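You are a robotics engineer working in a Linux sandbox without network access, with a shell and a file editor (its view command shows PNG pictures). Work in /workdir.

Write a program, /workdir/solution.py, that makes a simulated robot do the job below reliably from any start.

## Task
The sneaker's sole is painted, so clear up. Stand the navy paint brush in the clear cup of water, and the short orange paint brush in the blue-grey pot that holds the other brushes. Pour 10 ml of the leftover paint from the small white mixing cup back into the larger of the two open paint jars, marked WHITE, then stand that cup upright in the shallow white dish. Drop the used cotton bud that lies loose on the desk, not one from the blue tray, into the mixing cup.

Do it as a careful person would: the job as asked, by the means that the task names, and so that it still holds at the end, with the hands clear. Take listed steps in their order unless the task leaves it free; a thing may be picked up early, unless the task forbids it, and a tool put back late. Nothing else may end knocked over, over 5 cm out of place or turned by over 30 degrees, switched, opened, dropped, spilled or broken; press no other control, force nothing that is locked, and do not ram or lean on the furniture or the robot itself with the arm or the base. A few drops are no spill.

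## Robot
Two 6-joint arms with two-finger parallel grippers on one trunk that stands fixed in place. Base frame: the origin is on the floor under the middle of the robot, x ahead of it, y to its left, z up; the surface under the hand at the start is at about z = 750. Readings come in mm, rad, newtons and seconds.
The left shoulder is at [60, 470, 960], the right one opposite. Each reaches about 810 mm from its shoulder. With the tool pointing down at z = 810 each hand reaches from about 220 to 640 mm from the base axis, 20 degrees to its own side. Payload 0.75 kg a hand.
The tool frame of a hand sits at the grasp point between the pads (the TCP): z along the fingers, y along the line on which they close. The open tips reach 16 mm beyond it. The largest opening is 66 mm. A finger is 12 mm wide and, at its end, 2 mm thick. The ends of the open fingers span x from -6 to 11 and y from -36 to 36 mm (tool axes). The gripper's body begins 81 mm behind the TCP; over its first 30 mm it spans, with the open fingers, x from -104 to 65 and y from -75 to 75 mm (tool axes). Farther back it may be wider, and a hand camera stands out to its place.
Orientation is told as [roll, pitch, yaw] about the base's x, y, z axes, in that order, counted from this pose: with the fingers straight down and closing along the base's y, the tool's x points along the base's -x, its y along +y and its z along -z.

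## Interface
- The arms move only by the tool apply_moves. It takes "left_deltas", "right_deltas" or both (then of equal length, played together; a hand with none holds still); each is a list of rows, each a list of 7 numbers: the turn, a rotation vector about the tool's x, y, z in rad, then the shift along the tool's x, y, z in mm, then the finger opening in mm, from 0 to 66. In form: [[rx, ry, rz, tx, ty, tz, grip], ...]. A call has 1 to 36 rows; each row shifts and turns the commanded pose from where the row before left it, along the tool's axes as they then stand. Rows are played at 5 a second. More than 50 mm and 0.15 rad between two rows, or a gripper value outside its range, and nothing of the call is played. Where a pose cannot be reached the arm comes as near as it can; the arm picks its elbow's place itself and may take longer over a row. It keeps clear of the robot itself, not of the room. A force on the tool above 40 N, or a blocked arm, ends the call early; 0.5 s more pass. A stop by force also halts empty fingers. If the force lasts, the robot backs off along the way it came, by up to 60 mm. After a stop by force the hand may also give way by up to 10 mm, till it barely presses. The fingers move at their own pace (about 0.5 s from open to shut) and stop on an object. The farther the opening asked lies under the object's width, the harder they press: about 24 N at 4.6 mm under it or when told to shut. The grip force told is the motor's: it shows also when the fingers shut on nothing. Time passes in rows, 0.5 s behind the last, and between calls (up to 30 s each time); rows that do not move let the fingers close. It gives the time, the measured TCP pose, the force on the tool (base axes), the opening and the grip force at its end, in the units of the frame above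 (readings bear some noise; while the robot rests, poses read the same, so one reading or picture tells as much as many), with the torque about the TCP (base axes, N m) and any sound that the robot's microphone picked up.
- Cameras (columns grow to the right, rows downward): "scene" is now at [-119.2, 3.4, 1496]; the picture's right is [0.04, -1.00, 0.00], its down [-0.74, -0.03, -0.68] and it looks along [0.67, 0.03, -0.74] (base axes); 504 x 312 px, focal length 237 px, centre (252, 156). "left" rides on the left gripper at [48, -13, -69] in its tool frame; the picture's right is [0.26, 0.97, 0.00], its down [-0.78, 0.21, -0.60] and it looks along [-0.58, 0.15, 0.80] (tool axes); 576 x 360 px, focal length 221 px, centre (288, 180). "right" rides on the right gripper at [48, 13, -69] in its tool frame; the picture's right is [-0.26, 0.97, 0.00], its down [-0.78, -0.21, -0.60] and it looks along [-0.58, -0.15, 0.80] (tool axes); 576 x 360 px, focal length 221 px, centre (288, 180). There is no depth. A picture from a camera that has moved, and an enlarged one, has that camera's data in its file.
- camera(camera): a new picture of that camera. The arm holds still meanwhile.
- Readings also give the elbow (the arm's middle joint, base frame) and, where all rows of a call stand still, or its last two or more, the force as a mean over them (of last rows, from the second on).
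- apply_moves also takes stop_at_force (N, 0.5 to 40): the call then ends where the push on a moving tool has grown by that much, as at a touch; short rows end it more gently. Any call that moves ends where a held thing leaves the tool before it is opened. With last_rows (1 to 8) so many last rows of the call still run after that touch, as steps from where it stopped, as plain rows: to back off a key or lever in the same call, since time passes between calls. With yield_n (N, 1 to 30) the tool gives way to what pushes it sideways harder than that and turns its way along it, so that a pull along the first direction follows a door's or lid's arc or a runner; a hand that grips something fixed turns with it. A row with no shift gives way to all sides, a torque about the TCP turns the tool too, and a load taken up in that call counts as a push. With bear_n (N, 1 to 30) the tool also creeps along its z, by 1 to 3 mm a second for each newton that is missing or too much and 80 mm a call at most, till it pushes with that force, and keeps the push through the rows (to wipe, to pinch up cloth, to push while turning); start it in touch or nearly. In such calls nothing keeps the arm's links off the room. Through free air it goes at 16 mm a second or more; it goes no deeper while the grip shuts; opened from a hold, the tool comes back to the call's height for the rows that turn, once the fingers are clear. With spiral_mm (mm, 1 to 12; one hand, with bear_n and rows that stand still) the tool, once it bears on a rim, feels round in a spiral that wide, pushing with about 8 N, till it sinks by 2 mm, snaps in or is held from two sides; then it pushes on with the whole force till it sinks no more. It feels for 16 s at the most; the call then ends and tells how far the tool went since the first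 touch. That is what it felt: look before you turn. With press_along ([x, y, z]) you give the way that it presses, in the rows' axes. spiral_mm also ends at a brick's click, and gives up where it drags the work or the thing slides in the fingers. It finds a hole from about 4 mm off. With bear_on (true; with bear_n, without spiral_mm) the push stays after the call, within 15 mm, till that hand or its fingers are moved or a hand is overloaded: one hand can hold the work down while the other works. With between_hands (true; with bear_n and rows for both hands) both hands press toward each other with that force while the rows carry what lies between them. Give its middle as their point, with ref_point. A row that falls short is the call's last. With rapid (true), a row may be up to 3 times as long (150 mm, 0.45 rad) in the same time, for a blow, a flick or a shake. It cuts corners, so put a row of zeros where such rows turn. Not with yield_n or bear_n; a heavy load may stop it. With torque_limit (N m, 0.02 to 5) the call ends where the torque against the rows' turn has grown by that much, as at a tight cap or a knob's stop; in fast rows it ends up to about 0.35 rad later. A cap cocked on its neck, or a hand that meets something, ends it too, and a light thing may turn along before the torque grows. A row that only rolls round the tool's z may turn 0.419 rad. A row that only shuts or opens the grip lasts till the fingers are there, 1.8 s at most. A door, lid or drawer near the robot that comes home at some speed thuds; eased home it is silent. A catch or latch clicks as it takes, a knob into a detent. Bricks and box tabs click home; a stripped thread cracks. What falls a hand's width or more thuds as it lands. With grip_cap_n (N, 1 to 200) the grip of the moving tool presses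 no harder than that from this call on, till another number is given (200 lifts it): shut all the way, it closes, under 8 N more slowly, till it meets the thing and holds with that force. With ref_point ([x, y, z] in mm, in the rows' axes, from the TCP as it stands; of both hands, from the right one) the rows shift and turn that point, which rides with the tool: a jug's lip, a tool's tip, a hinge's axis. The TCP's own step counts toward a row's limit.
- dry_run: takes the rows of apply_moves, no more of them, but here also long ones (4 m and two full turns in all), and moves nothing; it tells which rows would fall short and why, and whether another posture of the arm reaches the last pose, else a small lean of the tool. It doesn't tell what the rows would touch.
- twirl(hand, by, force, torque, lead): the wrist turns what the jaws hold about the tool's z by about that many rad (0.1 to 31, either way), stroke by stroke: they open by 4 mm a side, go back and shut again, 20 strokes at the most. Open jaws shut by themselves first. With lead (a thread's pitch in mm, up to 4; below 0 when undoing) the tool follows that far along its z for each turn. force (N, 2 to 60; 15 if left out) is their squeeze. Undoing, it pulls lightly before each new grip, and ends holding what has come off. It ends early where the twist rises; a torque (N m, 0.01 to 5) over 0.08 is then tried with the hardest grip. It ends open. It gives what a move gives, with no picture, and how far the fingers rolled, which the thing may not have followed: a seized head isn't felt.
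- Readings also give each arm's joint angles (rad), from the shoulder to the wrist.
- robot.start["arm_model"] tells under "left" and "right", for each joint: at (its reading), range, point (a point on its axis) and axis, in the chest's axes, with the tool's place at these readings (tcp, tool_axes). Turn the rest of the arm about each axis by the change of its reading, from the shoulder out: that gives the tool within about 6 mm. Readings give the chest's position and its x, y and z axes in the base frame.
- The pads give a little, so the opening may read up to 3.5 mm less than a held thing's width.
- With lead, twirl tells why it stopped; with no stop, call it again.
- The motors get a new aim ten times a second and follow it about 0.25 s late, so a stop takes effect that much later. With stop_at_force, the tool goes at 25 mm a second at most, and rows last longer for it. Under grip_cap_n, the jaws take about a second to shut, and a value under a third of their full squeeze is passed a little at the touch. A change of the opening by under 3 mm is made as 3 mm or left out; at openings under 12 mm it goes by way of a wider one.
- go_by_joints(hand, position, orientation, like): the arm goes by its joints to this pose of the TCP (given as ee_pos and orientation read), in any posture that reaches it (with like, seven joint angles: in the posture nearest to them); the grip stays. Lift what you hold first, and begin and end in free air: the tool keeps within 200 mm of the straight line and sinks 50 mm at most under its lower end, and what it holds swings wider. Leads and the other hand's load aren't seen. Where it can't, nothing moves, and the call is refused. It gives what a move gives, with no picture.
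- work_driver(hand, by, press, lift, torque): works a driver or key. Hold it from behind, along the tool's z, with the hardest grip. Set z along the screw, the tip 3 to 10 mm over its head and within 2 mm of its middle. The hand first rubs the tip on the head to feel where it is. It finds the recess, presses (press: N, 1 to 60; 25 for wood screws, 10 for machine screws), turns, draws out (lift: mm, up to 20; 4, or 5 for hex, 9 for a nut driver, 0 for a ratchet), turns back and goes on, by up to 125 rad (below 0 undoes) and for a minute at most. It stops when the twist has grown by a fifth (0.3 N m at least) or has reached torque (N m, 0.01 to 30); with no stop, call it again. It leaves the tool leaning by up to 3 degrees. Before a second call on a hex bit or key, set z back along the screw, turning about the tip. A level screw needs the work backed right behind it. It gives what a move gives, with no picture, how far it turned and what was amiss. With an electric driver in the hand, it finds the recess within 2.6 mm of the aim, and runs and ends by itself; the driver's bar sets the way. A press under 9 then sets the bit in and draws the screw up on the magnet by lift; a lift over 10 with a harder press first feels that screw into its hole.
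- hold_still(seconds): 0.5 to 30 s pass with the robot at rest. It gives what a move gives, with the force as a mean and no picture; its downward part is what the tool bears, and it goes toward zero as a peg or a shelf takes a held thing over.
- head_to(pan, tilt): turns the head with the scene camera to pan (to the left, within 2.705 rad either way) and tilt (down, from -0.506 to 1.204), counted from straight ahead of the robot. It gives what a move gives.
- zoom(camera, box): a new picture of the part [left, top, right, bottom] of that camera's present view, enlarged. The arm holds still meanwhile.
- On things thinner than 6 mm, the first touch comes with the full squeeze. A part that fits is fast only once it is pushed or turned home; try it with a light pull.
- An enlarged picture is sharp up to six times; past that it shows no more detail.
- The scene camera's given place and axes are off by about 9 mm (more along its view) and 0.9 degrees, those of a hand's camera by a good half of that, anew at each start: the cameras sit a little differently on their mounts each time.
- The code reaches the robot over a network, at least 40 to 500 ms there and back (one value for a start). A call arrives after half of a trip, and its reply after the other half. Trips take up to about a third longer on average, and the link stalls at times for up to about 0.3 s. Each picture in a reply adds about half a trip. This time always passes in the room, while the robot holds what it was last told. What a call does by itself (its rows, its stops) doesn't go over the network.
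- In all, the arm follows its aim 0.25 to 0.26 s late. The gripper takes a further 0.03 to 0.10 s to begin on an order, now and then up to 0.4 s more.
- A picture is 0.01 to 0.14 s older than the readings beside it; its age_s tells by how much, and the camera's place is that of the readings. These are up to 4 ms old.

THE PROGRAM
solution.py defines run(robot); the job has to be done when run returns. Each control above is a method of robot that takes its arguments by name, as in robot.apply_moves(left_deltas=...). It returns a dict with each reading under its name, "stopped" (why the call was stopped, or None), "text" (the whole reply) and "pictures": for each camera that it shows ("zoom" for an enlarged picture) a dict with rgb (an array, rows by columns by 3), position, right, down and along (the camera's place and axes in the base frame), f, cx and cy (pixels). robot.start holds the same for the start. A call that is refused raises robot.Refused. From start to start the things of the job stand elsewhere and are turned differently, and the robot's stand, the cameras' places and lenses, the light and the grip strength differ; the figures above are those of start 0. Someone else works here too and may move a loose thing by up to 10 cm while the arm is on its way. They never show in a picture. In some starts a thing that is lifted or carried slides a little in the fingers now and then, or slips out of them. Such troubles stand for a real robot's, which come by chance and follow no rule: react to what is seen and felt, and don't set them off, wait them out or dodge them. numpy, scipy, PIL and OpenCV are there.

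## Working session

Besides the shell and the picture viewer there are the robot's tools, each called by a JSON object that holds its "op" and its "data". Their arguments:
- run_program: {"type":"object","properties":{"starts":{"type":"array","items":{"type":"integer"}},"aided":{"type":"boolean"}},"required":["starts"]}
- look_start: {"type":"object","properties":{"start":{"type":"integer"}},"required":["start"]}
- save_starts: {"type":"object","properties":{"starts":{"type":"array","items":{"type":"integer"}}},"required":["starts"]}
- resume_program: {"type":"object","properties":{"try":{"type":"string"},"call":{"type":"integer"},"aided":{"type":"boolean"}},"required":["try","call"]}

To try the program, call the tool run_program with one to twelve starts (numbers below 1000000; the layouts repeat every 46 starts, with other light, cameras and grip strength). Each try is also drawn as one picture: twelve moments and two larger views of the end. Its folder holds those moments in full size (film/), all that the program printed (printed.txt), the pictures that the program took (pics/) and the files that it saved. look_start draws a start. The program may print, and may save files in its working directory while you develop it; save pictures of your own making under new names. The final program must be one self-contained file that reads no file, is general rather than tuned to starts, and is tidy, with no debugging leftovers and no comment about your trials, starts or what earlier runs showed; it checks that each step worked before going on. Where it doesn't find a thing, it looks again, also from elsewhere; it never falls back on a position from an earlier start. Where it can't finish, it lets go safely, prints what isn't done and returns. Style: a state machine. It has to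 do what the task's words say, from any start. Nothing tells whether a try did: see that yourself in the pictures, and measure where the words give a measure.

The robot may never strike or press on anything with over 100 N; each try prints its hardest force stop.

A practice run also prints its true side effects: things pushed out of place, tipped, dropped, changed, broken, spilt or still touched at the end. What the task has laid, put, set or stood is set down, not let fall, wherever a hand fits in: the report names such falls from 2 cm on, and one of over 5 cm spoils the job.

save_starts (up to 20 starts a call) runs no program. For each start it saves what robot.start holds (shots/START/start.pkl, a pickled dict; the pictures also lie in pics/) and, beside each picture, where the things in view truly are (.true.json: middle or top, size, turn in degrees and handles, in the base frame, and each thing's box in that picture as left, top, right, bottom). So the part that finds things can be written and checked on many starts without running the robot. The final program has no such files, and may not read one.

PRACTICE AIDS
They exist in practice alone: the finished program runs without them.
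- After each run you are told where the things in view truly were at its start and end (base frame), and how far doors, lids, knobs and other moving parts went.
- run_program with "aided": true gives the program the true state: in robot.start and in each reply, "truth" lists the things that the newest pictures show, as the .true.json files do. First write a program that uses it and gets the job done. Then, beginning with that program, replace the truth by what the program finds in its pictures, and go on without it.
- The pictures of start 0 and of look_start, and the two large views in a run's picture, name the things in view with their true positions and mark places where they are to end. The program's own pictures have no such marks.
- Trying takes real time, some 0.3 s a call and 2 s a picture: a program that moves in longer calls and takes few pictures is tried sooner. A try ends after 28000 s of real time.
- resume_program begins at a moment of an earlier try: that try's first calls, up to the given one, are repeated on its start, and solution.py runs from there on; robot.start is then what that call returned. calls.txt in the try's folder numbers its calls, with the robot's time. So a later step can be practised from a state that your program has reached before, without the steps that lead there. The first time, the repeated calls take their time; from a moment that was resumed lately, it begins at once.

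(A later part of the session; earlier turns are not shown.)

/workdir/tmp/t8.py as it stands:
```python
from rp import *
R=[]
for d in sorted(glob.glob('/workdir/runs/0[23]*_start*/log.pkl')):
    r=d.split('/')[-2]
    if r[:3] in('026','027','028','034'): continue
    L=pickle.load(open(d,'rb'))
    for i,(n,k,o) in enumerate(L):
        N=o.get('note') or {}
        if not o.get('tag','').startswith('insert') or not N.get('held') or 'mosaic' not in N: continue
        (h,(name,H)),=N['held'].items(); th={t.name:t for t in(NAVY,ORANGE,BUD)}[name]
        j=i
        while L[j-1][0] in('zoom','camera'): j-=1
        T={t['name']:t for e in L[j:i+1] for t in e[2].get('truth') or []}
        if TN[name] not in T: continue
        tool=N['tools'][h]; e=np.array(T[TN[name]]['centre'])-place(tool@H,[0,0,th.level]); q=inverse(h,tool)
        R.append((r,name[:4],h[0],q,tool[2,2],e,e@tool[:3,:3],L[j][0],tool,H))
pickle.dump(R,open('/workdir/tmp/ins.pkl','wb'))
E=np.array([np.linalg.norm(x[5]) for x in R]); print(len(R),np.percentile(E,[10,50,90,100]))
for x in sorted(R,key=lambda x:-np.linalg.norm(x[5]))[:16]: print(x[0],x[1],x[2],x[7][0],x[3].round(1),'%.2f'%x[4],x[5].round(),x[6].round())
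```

```bash
cd /workdir && cat src/f_plan.py tmp/rp.py; ./py tmp/t8.py
```

```text
# ---------------------------------------------------------------------------- planning

@dataclass(frozen=True)
class Chore:
    """A thing and the vessel that it goes into."""
    words: str
    thing: object
    vessel: Round
    ends: tuple = (1,)     # the end of a stick that may go down: 1 its head, -1 its tail
    grips: tuple = ()      # from that end to where the fingers take it, the best first
    hover: float = 0.0     # from that end to the vessel's floor as they let go
    lean: float = 0.0


CHORES = [
    Chore("stand the navy brush in the cup of water", NAVY, GLASS, (1,), (135,), 4, 24 * DEG),
    Chore("stand the orange brush in the brush pot", ORANGE, POT, (-1,), (113,), 7, 16 * DEG),
    Chore("pour 10 ml of paint back and stand the mixing cup in the dish", CUP, DISH),
    Chore("drop the cotton bud into the mixing cup", BUD, CUP_IN_DISH, (1, -1), (47, 58), 20, 20 * DEG),
]
AJAR = 24.0        # the opening round a stick
APPROACH = 45.0    # the height above a grasp from which the thing gets a last look
READY = 35 * DEG   # a tilt of the cup at which no paint runs out


@dataclass
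class Grasp:
    hand: str
    tool: np.ndarray    # where the fingers close, in the frame of the lying thing
    hold: np.ndarray    # the thing's pose in the tool frame from then on
    end: int
    opening: float


def stick_grasps(chore, grips):
    """Costs, tool poses, holds, lower ends and openings of the grasps with the fingertips on the desk.

    The fingers point to the stick's lower end or, turned `about`, away from it.  As they close they
    turn it by `skew`, though they may ride up on it if the hand is tilted, or tipped sideways by `bank`.
    """
    skews = np.arange(-70, 71, 10) if chore.thing is BUD else np.array([-15, 0, 15])
    end, grip, about, tilt, skew, bank = combinations(
        chore.ends, grips, (0, 180), np.r_[-30:41:10, 45, 50], skews, (-10, 0, 10))
    costs = np.abs(np.abs(tilt) - 15) / 40 + (skew / 35) ** 2 + (bank / 5) ** 2 + about / 360 \
        + ((np.abs(tilt) > 10) + 2 * (bank != 0)) * np.maximum(np.abs(skew) - 15, 0) / 1.5 + 3 * (tilt > 45) \
        + (np.abs(grip - grips[0]) / 6).clip(0, 2)
    yaw, tilt, skew, bank = (180 * (end < 0) + about) * DEG, tilt * DEG, skew * DEG, bank * DEG
    spot = np.outer(end * (chore.thing.length / 2 - grip), AHEAD)
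    toe = np.outer(1.4 + 6.9 * np.sign(tilt), AHEAD) + TIP[2] * UP
    tools = frame(rot_z(yaw + skew) @ rot(np.outer(bank, AHEAD)) @ tool_axes(0, tilt), spot, toe)
    return costs, tools, np.linalg.inv(frame(tool_axes(yaw, tilt), spot, toe)), end, AJAR + 10 * np.abs(np.tan(skew))


def cup_grasps():
    """The same for the cup, taken on both sides of its rim; in a hold its x is where the fingers point."""
    tilt, yaw, end, opening = combinations(np.array([28, 36, 44, 52]) * DEG, COMPASS, [1], [OPEN])
    return (((tilt / DEG - 32) / 20) ** 2, frame(tool_axes(yaw, tilt), CUP.height * UP),
            np.linalg.inv(frame(tool_axes(0, tilt), CUP.height * UP)), end, opening)


def leaning(thing, end, foot, azimuth, lean, roll=0.0):
    """The pose(s) of a stick that stands on one end at `foot`, its top toward `azimuth`."""
    return frame(rot_z(azimuth) @ rot_y(lean) @ rot_z(roll) @ rot_y(end * np.pi / 2), foot,
                 thing.axis(end * thing.length / 2))


def tipped(vessel, spot, yaw, tilt, back=0.0):
    """The pose(s) of the cup with its lip just over a vessel, or `back` from it, tilted toward `yaw`."""
    above = np.clip(25 * np.tan(np.clip(85 * DEG - tilt, 0, 1.4)) + 8, 12, 56)
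    lip = spot + np.multiply.outer(vessel.height + above, UP) - (3 + back) * heading(yaw)
    return frame(rot_z(yaw) @ rot_y(tilt), lip, [CUP.radius, 0, CUP.height])


def upright(cup):
    """The pose(s) of a tilted cup when set upright about its rim."""
    rim = cup[..., :3, 3] + CUP.height * cup[..., :3, 2]
    return frame(rot_z(bearing(cup[..., :3, 1]) - np.pi / 2), rim, CUP.height * UP)


class Planner:
    """Chooses grasps and the poses in which to deliver a thing; each choice comes with its cost."""

    def __init__(self, rig):
        self.rig = rig
        self.reserved = NO_LOAD   # balls where an arm will have to be for the bud

    def reserve(self, chore):
        """Notes the room that an arm needs to pick this chore's thing up."""
        rig, grasp = self.rig, self.best_grasp(chore)[1]
        if grasp:
            tool = lying_at(rig.survey.state(chore.thing)) @ grasp.tool
            postures = [rig.joints(grasp.hand, shifted(tool, up * UP)) for up in (0, APPROACH)]
            self.reserved = np.vstack([rig.balls(grasp.hand, q, OPEN)[1] for q in postures])

    def best_grasp(self, chore, whole=False, pouring=False):
        return min((self.grasp(hand, chore, whole, pouring) for hand in SIDE), key=lambda plan: plan[0])

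    def grasp(self, hand, chore, whole, pouring):
        """The easiest grasp; for the `whole` chore if so told, else just to pick the thing up."""
        rig, thing, onward = self.rig, chore.thing, {}
        if isinstance(thing, Stick):
            grips = chore.grips if whole or thing is BUD else thing.length * np.array([0.5, 0.3, 0.7])
            costs, tools, holds, ends, openings = stick_grasps(chore, grips)
        else:
            costs, tools, holds, ends, openings = cup_grasps()
        lying, obstacles = lying_at(rig.survey.state(thing)), rig.obstacles([thing])
        poses, room = lying @ tools, min(4.0, distance_to(body(thing, lying), obstacles) - 1)

        def surcharge(index, path):
            cost = max(rig.crowding(hand, path[:1], obstacles, openings[index]),
                       rig.crowding(hand, path[1:], obstacles, OPEN))
            if isinstance(thing, Stick):   # it is not to push anything aside as the fingers turn it
                swept = [body(thing, pose) for pose in between(lying, poses[index] @ holds[index], (0.5, 1))]
                cost += max(0.0, room - distance_to(np.vstack(swept), obstacles))
            key = tuple(ends[index] * holds[index, :3, 0].round(2) + 0.0)
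            if whole and cost < np.inf and key not in onward:
                if isinstance(thing, Stick):
                    onward[key] = self.insertion(hand, chore, holds[index], ends[index])[0]
                else:
                    onward[key] = self.setting(hand, holds[index])[0] + (pouring and self.pour(hand, holds[index])[0])
            return cost + onward.get(key, 0)

        cost, index = rig.easiest(hand, costs, np.stack([poses, shifted(poses, APPROACH * UP)], 1), surcharge)
        return cost, None if index is None else Grasp(hand, tools[index], holds[index], ends[index], openings[index])

    def insertion(self, hand, chore, hold, end):
        """Tool poses with a stick's lower end just over the vessel, and just over its floor."""
        rig, vessel = self.rig, chore.vessel
        (floor, narrow), (rim, wide) = vessel.bore[0], vessel.bore[-1]
        spot, others = rig.survey.spot(vessel), rig.standing.get(vessel, NO_LOAD)
        azimuth, lean, aside = combinations(COMPASS, chore.lean + np.array([-12, -6, 0, 6]) * DEG,
                                            (0, -20, 20) if len(others) else (0,))
        slope = np.tan(lean)[:, None]
        rising = heading(azimuth) * slope + UP
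        foot = floor * UP + aside[:, None] * heading(azimuth + np.pi / 2) \
            - heading(azimuth) * (slope * (rim - floor) - wide + narrow) / 2
        shaft = foot + np.linspace(0, 1.5 * (rim - floor), 16)[:, None, None] * rising
        free = (vessel.inner_radius(shaft[:11, :, 2]) - np.linalg.norm(shaft[:11, :, :2], axis=2)).min(0)
        for *middle, radius in others:
            free = np.minimum(free, np.linalg.norm(shaft - middle, axis=2).min(0) - radius)
        costs = np.where(free > 6, np.abs(lean - chore.lean) / (15 * DEG) + 3 * np.clip(1 - free / 14, 0, 1), np.inf)
        if chore.thing is NAVY:   # its long handle is not to hang over later work
            handle = np.stack([spot + out * heading(azimuth) + up * UP for out, up in ((45, 110), (85, 170))])
            for thing in {POT, CUP, JAR, BUD} & set(rig.survey.marks):
                apart = np.linalg.norm((rig.survey.spot(thing) - handle[1])[:, :2], axis=1)
                costs += 6 * np.clip(1 - apart / 200, 0, 1) ** 2
            apart = np.linalg.norm(handle[:, :, None] - self.reserved[:, :3], axis=3) - self.reserved[:, 3]
            costs += 10 * np.clip(1 - apart.min((0, 2), initial=50) / 50, 0, 1.2) ** 2
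        way, roll = combinations(np.flatnonzero(costs < np.inf), COMPASS)
        low = leaning(chore.thing, end, spot + (foot + chore.hover * rising)[way], azimuth[way], lean[way], roll) \
            @ np.linalg.inv(hold)
        poses = np.stack([shifted(low, (rim + 25 - floor - chore.hover) * rising[way]), low], 1)
        obstacles, opening = rig.obstacles([chore.thing]), spot + vessel.outline()[0]
        along = end * (chore.thing.length / 2 - np.linspace(0, 0.8 * chore.grips[0], 8))
        lower_part = place(hold, chore.thing.axis(along))

        def surcharge(index, path):
            watched = np.vstack([opening[::4], place(poses[index, 0], lower_part)])
            return rig.crowding(hand, path[::-1], obstacles, AJAR + 8) + 6 * rig.hiding(hand, path[0], watched)

        cost, index = rig.easiest(hand, costs[way] + 1.5 * (1 + low[:, 2, 2]), poses, surcharge)
        return cost, None if index is None else poses[index]

    def facing(self, hand, hold, vessel, working):
        """How the cup gets to a vessel most easily: the direction, and the pose from which it has a last look.

        `working` holds the cup's poses at the vessel, each for all directions.
        """
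        rig, spot = self.rig, self.rig.survey.spot(vessel)
        around, others = rig.obstacles([CUP, DISH] if vessel is DISH else [CUP]), rig.obstacles([CUP, vessel])
        way, higher = combinations(range(len(COMPASS)), (0.0, 30.0, 60.0))
        back = 42 + vessel.radius + 1.2 * higher[:, None]
        ready = tipped(vessel, spot + np.outer(higher, UP), COMPASS[way], READY, back)
        cups = np.stack([upright(ready), ready, *(poses[way] for poses in working)], 1)

        def surcharge(_, path):
            return max(rig.crowding(hand, path, around, 52), rig.crowding(hand, path, others, 52, body(CUP, hold)))

        tools = cups @ np.linalg.inv(hold)
        far = np.linalg.norm(rig.joints(hand, tools[:, 0]) - rig.arms[hand].q, axis=1) * (hand in rig.held)
        cost, index = rig.easiest(hand, higher / 40 + far / 4, tools, surcharge)
        return cost, None if index is None else (COMPASS[way[index]], ready[index])

    def pour(self, hand, hold):
        spot = self.rig.survey.spot(JAR)
        return self.facing(hand, hold, JAR, [tipped(JAR, spot, COMPASS, tilt) for tilt in (READY, 60 * DEG, 82 * DEG)])

    def setting(self, hand, hold):
        spot = self.rig.survey.spot(DISH)
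        return self.facing(hand, hold, DISH, [frame(rot_z(COMPASS), spot + up * UP) for up in (50, DISH.bore[0][0])])

    def laying(self, grasp, chore, hold):
        """Where on the desk to lay a thing down, handy for the arm that is nearer to its vessel."""
        rig, thing, hand = self.rig, chore.thing, grasp.hand
        goal = rig.survey.spot(chore.vessel)
        base = min(map(shoulder, SIDE), key=lambda point: np.linalg.norm(point - goal))
        states = np.column_stack(combinations(np.arange(290, 450, 30), np.arange(-350, 351, 35), COMPASS))
        lying = lying_at(states)
        outward = (lying[:, :3, 3] - base) * [1, 1, 0]
        costs = 3 * (1 - grasp.end * (unit(outward) * lying[:, :3, 0]).sum(1)) * isinstance(thing, Stick) \
            + np.abs(np.linalg.norm(outward, axis=1) - 470) / 50
        obstacles, low = rig.obstacles([thing]), lying @ np.linalg.inv(hold)

        def surcharge(index, path):
            room = distance_to(body(thing, lying[index]), obstacles)
            return np.inf if room < 15 else (50 - room) / 8 + rig.crowding(hand, path, obstacles, grasp.opening)

        cost, index = rig.easiest(hand, costs, np.stack([shifted(low, APPROACH * UP), low], 1), surcharge)
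        return cost, None if index is None else states[index]


# pictures of a clean run
from off import *
import json,os
from PIL import Image
G=src('a_geom','b_arm','c_vision','d_survey','e_rig','f_plan','g_gauge'); globals().update(G)
def plist(r): return [(f,json.load(open(f[:-3]+'json'))) for f in sorted(glob.glob(f'/workdir/runs/{r}/pics/*.png'),key=lambda f:int(f.split('/')[-1].split('_')[0]))]
def rd(f,j): return dict(j,rgb=np.array(Image.open(f).convert('RGB')))
def overviews(r):
    P=plist(r); out=[]; cur=[]
    for f,j in P+[(None,None)]:
        if f and j['position'][2]>1300 and 'zoom' in f and not (cur and (j['cx'],j['cy'])==(cur[0][1]['cx'],cur[0][1]['cy'])): cur.append((f,j)); continue
        if len(cur)>=6:
            nx=len({j['cx'] for f,j in cur}); T=[rd(*c) for c in cur]
            if len(T)%nx==0: out.append({**T[0],'n':cur[0][0].split('/')[-1][:3],'rgb':np.vstack([np.hstack([t['rgb'] for t in T[i:i+nx]]) for i in range(0,len(T),nx)])})
        cur=[(f,j)] if f and j['position'][2]>1300 and 'zoom' in f else []
    return out
295 [ 2.74  5.68  9.99 37.55]
025_start52 navy r c [0.5 0.6 1.1 0.8 1.5 1. ] -0.67 [-7. -8. 36.] [ 27.   1. -26.]
030_start59 navy r z [0.4 0.8 1.1 0.7 1.6 0.6] -0.71 [ -7. -11.  34.] [ 25.  -2. -27.]
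025_start52 navy r z [0.5 0.8 1.1 0.9 1.4 0.9] -0.67 [-7. -7. 35.] [ 26.   1. -26.]
030_start59 navy r c [0.3 0.6 1.2 0.7 1.7 0.7] -0.71 [ -6. -11.  33.] [ 24.  -3. -27.]
030_start59 navy r c [0.3 0.6 1.2 0.7 1.8 0.7] -0.67 [-7. -9. 32.] [ 26.  -2. -23.]
029_start62 navy r z [ 0.8  0.6  1.7 -1.6  0.4 -1.2] -0.56 [ 9.  1. 27.] [27.  1. -7.]
029_start62 navy r c [ 0.8  0.5  1.4 -0.9  0.5 -2. ] -0.56 [ 9. -1. 26.] [27.  3. -7.]
024_start51 navy r c [ 0.8  0.7  0.9 -0.2  1.  -2.5] -0.81 [12. -2. 24.] [ 23.   1. -13.]
024_start51 navy r z [ 0.9  0.7  1.2 -0.4  0.7 -2.3] -0.81 [12. -1. 23.] [ 23.   0. -13.]
024_start48 oran r c [0.1 0.3 1.8 1.4 0.8 1.3] -0.43 [12. 19. -1.] [ 9.  1. 21.]
020_start3 cott l c [ 0.8  0.2  2.  -0.1  1.4 -0.2] -0.87 [ -5.  -7. -17.] [-12.  -8.  13.]
020_start7 cott l c [ 0.7  0.6  1.6 -0.3  1.8 -0.3] -0.64 [-7.  9. 13.] [17. -1. -0.]
021_start18 cott l z [ 0.8  0.3  2.1 -0.2  1.2 -0.5] -0.90 [ 10.  -5. -10.] [-10.   9.   5.]
021_start18 cott l c [ 0.7  0.1  2.1 -0.2  1.3 -0.6] -0.90 [  9.  -5. -10.] [-10.   9.   6.]
022_start24 navy r c [ 0.3  0.6  1.2  1.   1.8 -2.2] -0.44 [-12.  -1.   8.] [-12.   8.   3.]
022_start24 navy r z [ 0.3  0.9  1.1  1.   1.7 -2.3] -0.45 [-13.  -1.   7.] [-12.   8.   4.]
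```

```bash
cd /workdir && cat dev/rec.py dev/j1.py; cat src/d_survey.py
```

```text
import pickle, time
class Rec:
    def __init__(s,robot):
        s._r=robot; s.start=robot.start; s.Refused=robot.Refused; s.log=[('start',{},robot.start)]; s.tag=''; s.truth={}
        s._t(robot.start)
    def _t(s,o):
        for t in o.get('truth') or []: s.truth[t['name']]=t
    def __getattr__(s,name):
        def f(**k):
            o=getattr(s._r,name)(**k); o['tag']=s.tag; s.log.append((name,k,o)); s._t(o)
            return o
        return f
    def save(s): pickle.dump(s.log,open('log.pkl','wb'))
np.set_printoptions(precision=2,suppress=True,linewidth=200)


LOG=open('dbg.txt','w')
def dbg(*a): print(*a,file=LOG,flush=True)
TN={'mixing cup':'mixing cup','cup in the dish':'mixing cup','white paint jar':'white paint jar','white dish':'white paint dish','cup of water':'rinsing cup','brush pot':'brush pot','navy brush':'navy paint brush','orange brush':'short orange paint brush','cotton bud':'cotton bud'}
def sn(t): return t.name.split()[-1 if t in(CUP,JAR,DISH,GLASS,POT,BUD) else 0] if t is not CUP_IN_DISH else 'cupd'
def wrap(cls,name,after=None):
    f=getattr(cls,name)
    def g(self,*a,**k):
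        R=REC[0]; old=R.tag; R.tag=(old+'/' if old else '')+name+(':'+sn(JOB[0].chores[0].thing) if not old and JOB[0].chores else '')
        if not old and name!='choose': dbg('== %s t=%.0f call %d'%(R.tag,max(e[2].get('clock',0) for e in R.log[-30:]),len(R.log)),*[getattr(x,'name',x) for x in a])
        try:
            o=f(self,*a,**k)
            if after: after(self,o,*a,**k)
            return o
        except Exception as e:
            if not old: dbg('   !!',repr(e)[:300])
            raise
        finally: R.tag=old
    g.__name__=name; setattr(cls,name,g)
REC=[None]; JOB=[None]
def note(**k): REC[0].log[-1][2].setdefault('note',{}).update(k)
def snapshot(rig): S=rig.survey; return dict(marks={t.name:S.state(t).copy() for t in S.marks},held={h:(t.name,H) for h,(t,H) in rig.held.items()},tools={h:rig.tool(h) for h in SIDE},mounts={h:S.mount(h) for h in SIDE},widths={h:a.width for h,a in rig.arms.items()},standing={v.name:b for v,b in rig.standing.items()})
_abs=Survey.absorb
def absorb(S,shot,V,things,reach=4.,target=None):
    p0=S.camera(shot)[0]; s0=S.state(target).copy() if target else None; seen=_abs(S,shot,V,things,reach,target); rig=JOB[0].rig
    if 'look' in REC[0].tag.split('/')[-1:] and shot.hand!='head':
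        P=[e for e in REC[0].log if e[2].get('pictures')][-len(V):]
        for e,v in zip(P,V): e[2]['note']=dict(snapshot(rig),pose=v.pose,clear=np.packbits(v.clear))
        dbg('   look',shot.hand[0],'%.0fmm'%gap(p0,V[0].pose)[0],' '.join('%s%s %.2f/%.1f'%('*'*(t is target),sn(t),s.quality,s.shown) for t,s in seen.items() if t is target or s.shown>.3 and not s.clear),'+%d'%sum(s.clear for t,s in seen.items() if t is not target),(S.state(target)-s0)[:2].round(1) if target else '')
    return seen
Survey.absorb=absorb
def a_head(rig,o,*a,**k): note(**snapshot(rig),pose=o[1].pose,mosaic=dict(rgb=o[1].rgb,f=o[1].f,centre=o[1].centre),clear=np.packbits(o[1].clear))
def a_pic(rig,o,hand): note(**snapshot(rig),pose=rig.tool(hand)@rig.survey.mount(hand))
def a_over(job,o):
    S=job.survey; T=REC[0].truth
    dbg('   '+' '.join('%s %s'%(sn(t),(S.state(t)[:2]-(T[TN[t.name]]['centre'][:2] if T.get(TN.get(t.name)) else 0)).round().astype(int) if t in S.marks else 'MISSING') for t in job.on_desk if t not in CAPS or t not in S.marks))
_fit=fit_hold
def fit_hold(views,thing,hold):
    c,h=_fit(views,thing,hold); D=h@np.linalg.inv(hold); a=JOB[0].rig.arms[JOB[0].grasp.hand]; dbg('   hold%d %.2f'%(len(views),c),(rotvec(D[:3,:3])/DEG).round(1),D[:3,3].round(1),'width',a.width,'tilt %.1f'%(np.arccos((JOB[0].rig.tool(a.hand)@h)[2,2])/DEG) if thing is CUP else '',*([('true',(place(np.linalg.inv(JOB[0].rig.tool(a.hand)),REC[0].truth[TN[thing.name]]['centre'])-place(hold,[0,0,22.6 if thing is CUP else thing.level])).round().tolist())] if REC[0].truth else [])); return c,h
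_ls=leaning_sticks
def leaning_sticks(*a):
    F=_ls(*a); dbg('   sticks',' '.join('%.2f%s'%(c,b[-1,:3].round()) for c,b in F)); return F
_ph=paint_height
def paint_height(V,ves):
    o=_ph(V,ves); dbg('   level',sn(ves),'[ 0 %.1f ]'%o); return o
_fb=find_bud
def find_bud(v,a):
    F=_fb(v,a); dbg('   buds',' '.join('%.2f%s'%(c,s[:2].round()) for c,s in F)); return F
_vol=Round.volume
def vol(s,a,b): o=_vol(s,a,b); dbg('   DOSE %.1f'%o); return o
Round.volume=vol
_rt=Rig.route
def route(s,*a):
    t=time.process_time(); o=_rt(s,*a); t=time.process_time()-t
    if t>2: dbg('   route %.1fs'%t,len(o))
    return o
Rig.route=route
def a_watch(job,v,ves,th): s=trace(v,ves,lying_at(job.survey.state(ves)),5.); dbg('   watch %.2f/%.1f/%.1f'%(s.quality,s.shown,s.shift))
def a_choose(job,o):
    g=job.grasp
    if getattr(o,'__name__','')=='pick': dbg('   grasp',g.hand,'relay' if job.relaying else '','tilt %.0f bank %.0f skew %.0f'%(-np.degrees(np.arcsin(g.tool[2,0])),np.degrees(np.arcsin(g.tool[2,1])),np.degrees(np.arctan((g.opening-AJAR)/10))),g.end)
def toez(arm): return min(place(JOB[0].rig.tool(arm.hand),[[x,y*(arm.width/2+2),16] for x in(-5.5,8.3) for y in(-1,1)])[:,2])-DESK
def a_shut(arm,o,opening=0,**k):
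    if opening==0 and k.get('grip_cap_n')!=6: dbg('   shut: width',arm.width,'force',arm.force,'toe z %.1f'%(min(place(JOB[0].rig.tool(arm.hand),[[x,y,16] for x in(-5.5,8.3) for y in(-2,2)])[:,2])-DESK))
for n in 'wake look_over calibrate search inspect_pot choose pick insert verify_stick verify_cup examine stop pour stand_cup lay_down recover give_up watch'.split(): wrap(Job,n,{'look_over':a_over,'choose':a_choose,'watch':a_watch,'pour':lambda j,o:dbg('   tilts',np.array(j.tilts)/DEG)}.get(n))
wrap(Rig,'look'); wrap(Rig,'head_view',a_head); wrap(Rig,'picture',a_pic); wrap(Arm,'set_grip',a_shut); wrap(Arm,'touch_down',lambda arm,o:dbg('   touch %.1f'%toez(arm)))
_t=Rec._t
def t2(s,o):
    job=JOB[0]
    for t in o.get('truth') or []:
        old=s.truth.get(t['name']); held=[TN[x.name] for x,_ in job.rig.held.values()] if job else []
        if old and t['name'] not in held and t['name'] in TN.values() and np.linalg.norm(np.subtract(old['centre'],t['centre']))>8 and 'clock' in o or old and 'clock' not in o and t['name'] not in held and t['name'] in TN.values() and np.linalg.norm(np.subtract(old['centre'],t['centre']))>8:
            dbg('   MOVED',len(s.log),t['name'],old['centre'],t['centre'],'t',o.get('clock'))
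    _t(s,o)
Rec._t=t2
def run(robot):
    r=REC[0]=Rec(robot); job=JOB[0]=Job(r)
    try: job.run()
    finally: r.save()
# ---------------------------------------------------------------------------- self-calibration

def camera_mount(hand):
    """Where a hand's camera should sit in the tool frame."""
    side = SIDE[hand]
    right, along = unit(np.array([0.2563 * side, 0.9666, 0])), unit(np.array([-0.5769, 0.1529 * side, 0.8024]))
    return frame(np.column_stack([right, np.cross(along, right), along]), [47.8, -12.6 * side, -69.0])


def finger_corners(opening, side):
    """Corners of a convex body round the end of one finger, in the tool frame."""
    inner = opening / 2
    return np.array([[x * half, side * (inner + y * thick), z]
                     for z, half, thick in ((16, 7, 2), (-20, 18, 22), (-55, 24, 45)) for x in (-1, 1) for y in (0, 1)])


@dataclass
class Shot:
    """What the pictures from one posture of an arm, or from the head, showed."""
    hand: str
    told: np.ndarray     # the arm's joint readings, or the head camera's given pose
    slots: np.ndarray    # the unknowns that the camera's pose depends on
    traces: list         # of (slots of a thing's state, Trace)


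class Survey:
    """Least-squares estimate of the joints' and cameras' errors and of where the things are."""

    def __init__(self):
        self.x, self.guess, self.sigma = np.zeros(0), np.zeros(0), np.zeros(0)
        self.shots, self.marks, self.tips = [], {}, {}
        self.head = self.unknowns([0.6 * DEG] * 3 + [6, 6, 8])
        self.joints = {hand: self.unknowns([3 * DEG] * 6) for hand in SIDE}
        self.mounts = {hand: self.unknowns([0.35 * DEG] * 3 + [3.5, 3.5, 7]) for hand in SIDE}
        self.latest = {hand: self.unknowns([1e-6] * 6) for hand in SIDE}

    def fork(self):
        """A copy on which to try further shots."""
        other = copy.copy(self)
        other.x, other.shots, other.latest = self.x.copy(), list(self.shots), dict(self.latest)
        return other

    def unknowns(self, sigmas, guess=0.0):
        values = guess + np.zeros(len(sigmas))
        self.x, self.guess, self.sigma = np.r_[self.x, values], np.r_[self.guess, values], np.r_[self.sigma, sigmas]
        return np.arange(len(self.x) - len(sigmas), len(self.x))

    def mark(self, thing, state):
        """Enters a thing at a new place; what was seen of it at its old place stays valid."""
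        self.marks[thing] = self.unknowns([30, 30, 0.3 if isinstance(thing, Stick) else 1e-6], state)

    def state(self, thing):
        return self.x[self.marks[thing]]

    def spot(self, thing, height=0.0):
        return np.r_[self.state(thing)[:2], DESK + height]

    def around(self, thing, view):
        """A picture posed in a thing's own frame."""
        return view.posed(np.linalg.inv(lying_at(self.state(thing))) @ view.pose)

    def offsets(self, hand):
        """True joint angles less their readings, as near the posture of the last picture."""
        return self.x[self.joints[hand]] + self.x[self.latest[hand]]

    def mount(self, hand):
        error = self.x[self.mounts[hand]]
        return camera_mount(hand) @ frame(rot(error[:3]), error[3:])

    def new_shot(self, hand, told):
        if hand in SIDE:
            self.latest[hand] = self.unknowns(POSTURE_SIGMA)
            slots = np.r_[self.joints[hand], self.latest[hand], self.mounts[hand]]
        else:
            slots = self.head
        self.shots.append(Shot(hand, told, slots, []))
        return self.shots[-1]

    def camera(self, shot):
        """A shot's camera pose, and the twist (turn, shift) that each of its unknowns causes."""
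        values = self.x[shot.slots]
        if shot.hand in SIDE:
            tool, axes, points = chain(shot.hand, shot.told + values[:6] + values[6:12])
            pose, twists = tool @ self.mount(shot.hand), [np.hstack([axes, np.cross(points, axes)])] * 2
        else:
            pose, twists = shot.told @ frame(rot(values[:3]), values[3:]), []
        return pose, np.vstack([*twists, own_twists(pose)])

    def equations(self):
        """Yields slots, Jacobian, residuals and their covariance for each observation."""
        for shot in self.shots:
            pose, twists = self.camera(shot)
            for slots, seen in shot.traces:
                lying = lying_at(self.x[slots])
                points = place(lying, seen.points)
                errors, pull, depth = line_errors(pose, points, seen.normals, seen.offsets)
                jacobian = np.column_stack([-np.hstack([np.cross(points, pull), pull]) @ twists.T, pull[:, :2],
                                            np.cross(points - lying[:3, 3], pull)[:, 2]])
                shared = np.column_stack([np.ones(len(errors)), seen.normals]) * np.hypot(0.25 / depth, 0.5e-3)[:, None]
                yield (np.r_[shot.slots, slots], jacobian, errors,
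                       np.diag(seen.sigmas ** 2 + errors ** 2 / 4) + shared @ shared.T)
        for hand, seen in self.tips.items():
            pose = self.mount(hand)
            errors, pull, _ = line_errors(pose, seen.points, seen.normals, seen.offsets)
            jacobian = -np.hstack([np.cross(seen.points, pull), pull]) @ own_twists(pose).T
            yield self.mounts[hand], jacobian, errors, np.diag(seen.sigmas ** 2 + errors ** 2 / 4)

    def solve(self, rounds=3):
        for _ in range(rounds):
            matrix, slope = np.diag(self.sigma ** -2), (self.x - self.guess) / self.sigma ** 2
            for slots, jacobian, errors, covariance in self.equations():
                weighted = np.linalg.solve(covariance, jacobian).T
                matrix[np.ix_(slots, slots)] += weighted @ jacobian
                slope[slots] += weighted @ errors
            scale = self.sigma
            self.x = self.x - scale * np.linalg.solve(matrix * np.outer(scale, scale), slope * scale)

    def take_tips(self, hand, views):
        """Measures the open fingertips, the only part that stays dark in all of these pictures."""
        brightest = np.max([view.rgb for view in views], (0, 3)).astype(np.float32)
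        view = views[0].posed(camera_mount(hand))
        corners, offsets = np.array([[TIP[0], -TIP[1], TIP[2]], TIP]), []
        for corner in corners:
            expected, ahead = view.project([corner, corner + UP])[0]
            pixels = expected + np.stack(np.meshgrid(*[np.arange(-36, 36, 0.25)] * 2), -1)
            values = sample(brightest, pixels)
            dark, bright = np.percentile(values, [3, 70])
            parts = label(values < 0.75 * dark + 0.25 * bright)[0]
            finger = binary_dilation(parts == np.bincount(parts[parts > 0]).argmax(), iterations=8)
            inside = pixels[finger & (values < 0.55 * dark + 0.45 * bright)]
            offsets.extend((inside[np.argmax(inside @ (ahead - expected))] - view.centre) / view.f)
        self.tips[hand] = Trace(np.repeat(corners, 2, 0), np.tile(np.eye(2), (2, 1)), np.array(offsets),
                                np.full(4, 1.0 / view.f), 1.0, 1.0, 0.0)

    def align(self, shot, view, span):
        """Turns the posture of a shot about the TCP, by up to `span`, till the things' edges fit."""
        outlines = [(lying_at(self.state(thing)), *thing.outline()[:2]) for thing in self.landmarks()]
        points = np.vstack([place(pose, own) for pose, own, _ in outlines])
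        ahead = np.vstack([place(pose, own + 0.2 * np.cross(UP, across)) for pose, own, across in outlines])
        pixels, depth = view.project(points)
        near = (np.abs(pixels - view.centre) < view.centre + span * view.f * 2).all(1) & (depth > 30) & (depth < 650)
        if near.sum() < 20:
            return
        points, tangents = points[near], (view.project(ahead[near])[0] - pixels[near]) @ [1, 1j]
        wanted = -np.conj(tangents / np.abs(tangents)) ** 2
        field = edge_field(view.log.min(2), 0.06) * view.clear
        tool = view.pose @ np.linalg.inv(self.mount(shot.hand))

        def fit(changes, image):
            """Scores rows of turn and shift, both scaled to about a pixel."""
            axes = rot(changes[:, :3] / 300 @ tool[:3, :3].T)
            moved = (points - tool[:3, 3] - changes[:, None, 3:]) @ axes + tool[:3, 3]
            votes = sample(image, view.project(moved)[0], mode="constant") * wanted
            return votes.real.sum(1) - 3 * (changes[:, :3] ** 2).sum(1) / (300 * span) ** 2 \
                - (changes[:, 3:] ** 2).sum(1) * (0.5 / (100 * span)) ** 2

        reach = np.arange(-int(300 * span / 4), int(300 * span / 4) + 1) * 4.0
        trials = np.column_stack(combinations(reach, reach, reach[len(reach) // 2 % 2::2], 0, 0, 0))
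        change = best_climb(fit, trials, [blurred(field, blur) for blur in (2, 2, 1)], (3, 1.5, 0.7), 9)[1]
        better = shifted(turned(tool, tool[:3, :3] @ change[:3] / 300, tool[:3, 3]), change[3:])
        self.x[shot.slots[6:12]] = inverse(shot.hand, better) - shot.told - self.x[shot.slots[:6]]

    def landmarks(self):
        return [thing for thing in self.marks if thing is not BUD]

    def absorb(self, shot, views, things, reach=4.0, target=None):
        """Traces these things, where they are near and seen from above, and refits; tells how well each showed.

        The `target` is sought farther off, and gets a new place if it has been nudged.
        """
        for reach in (reach, 2.5):
            pose, best = self.camera(shot)[0], {}
            for view, thing in itertools.product(views, [thing for thing in self.marks if thing in (*things, target)]):
                view.pose, sight = pose, pose[:3, 3] - self.spot(thing, thing.level)
                if thing is target or np.linalg.norm(sight) < min(3 * view.f, sight[2] / np.sin(22 * DEG)):
                    seen = trace(view, thing, lying_at(self.state(thing)), reach * (2 if thing is target else 1))
                    if thing not in best or seen.quality * seen.shown > best[thing].quality * best[thing].shown:
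                        best[thing] = seen
            if target and best[target].clear and best[target].shift > 6:
                self.mark(target, self.state(target))
            shot.traces = [(self.marks[thing], seen) for thing, seen in best.items() if seen.clear]
            self.solve()
        for view in views:
            view.pose = self.camera(shot)[0]
        return best


POSTURE_SIGMA = DEG * np.array([0.15, 0.25, 0.25, 0.25, 0.25, 0.25])
TIP = np.array([8.3, 33.3, 16.0])


def own_twists(pose):
    """Twists of turns about, then shifts along, a pose's own axes."""
    axes = pose[:3, :3].T
    return np.block([[axes, np.cross(pose[:3, 3], axes)], [np.zeros((3, 3)), axes]])


def line_errors(camera, points, normals, offsets):
    """How far points project from their lines in the picture, the gradient of that, and their depth."""
    local = (points - camera[:3, 3]) @ camera[:3, :3]
    across = (normals * local[:, :2]).sum(1) / local[:, 2]
    pull = np.column_stack([normals, -across]) / local[:, 2:]
    return across - offsets, pull @ camera[:3, :3].T, local[:, 2]
```

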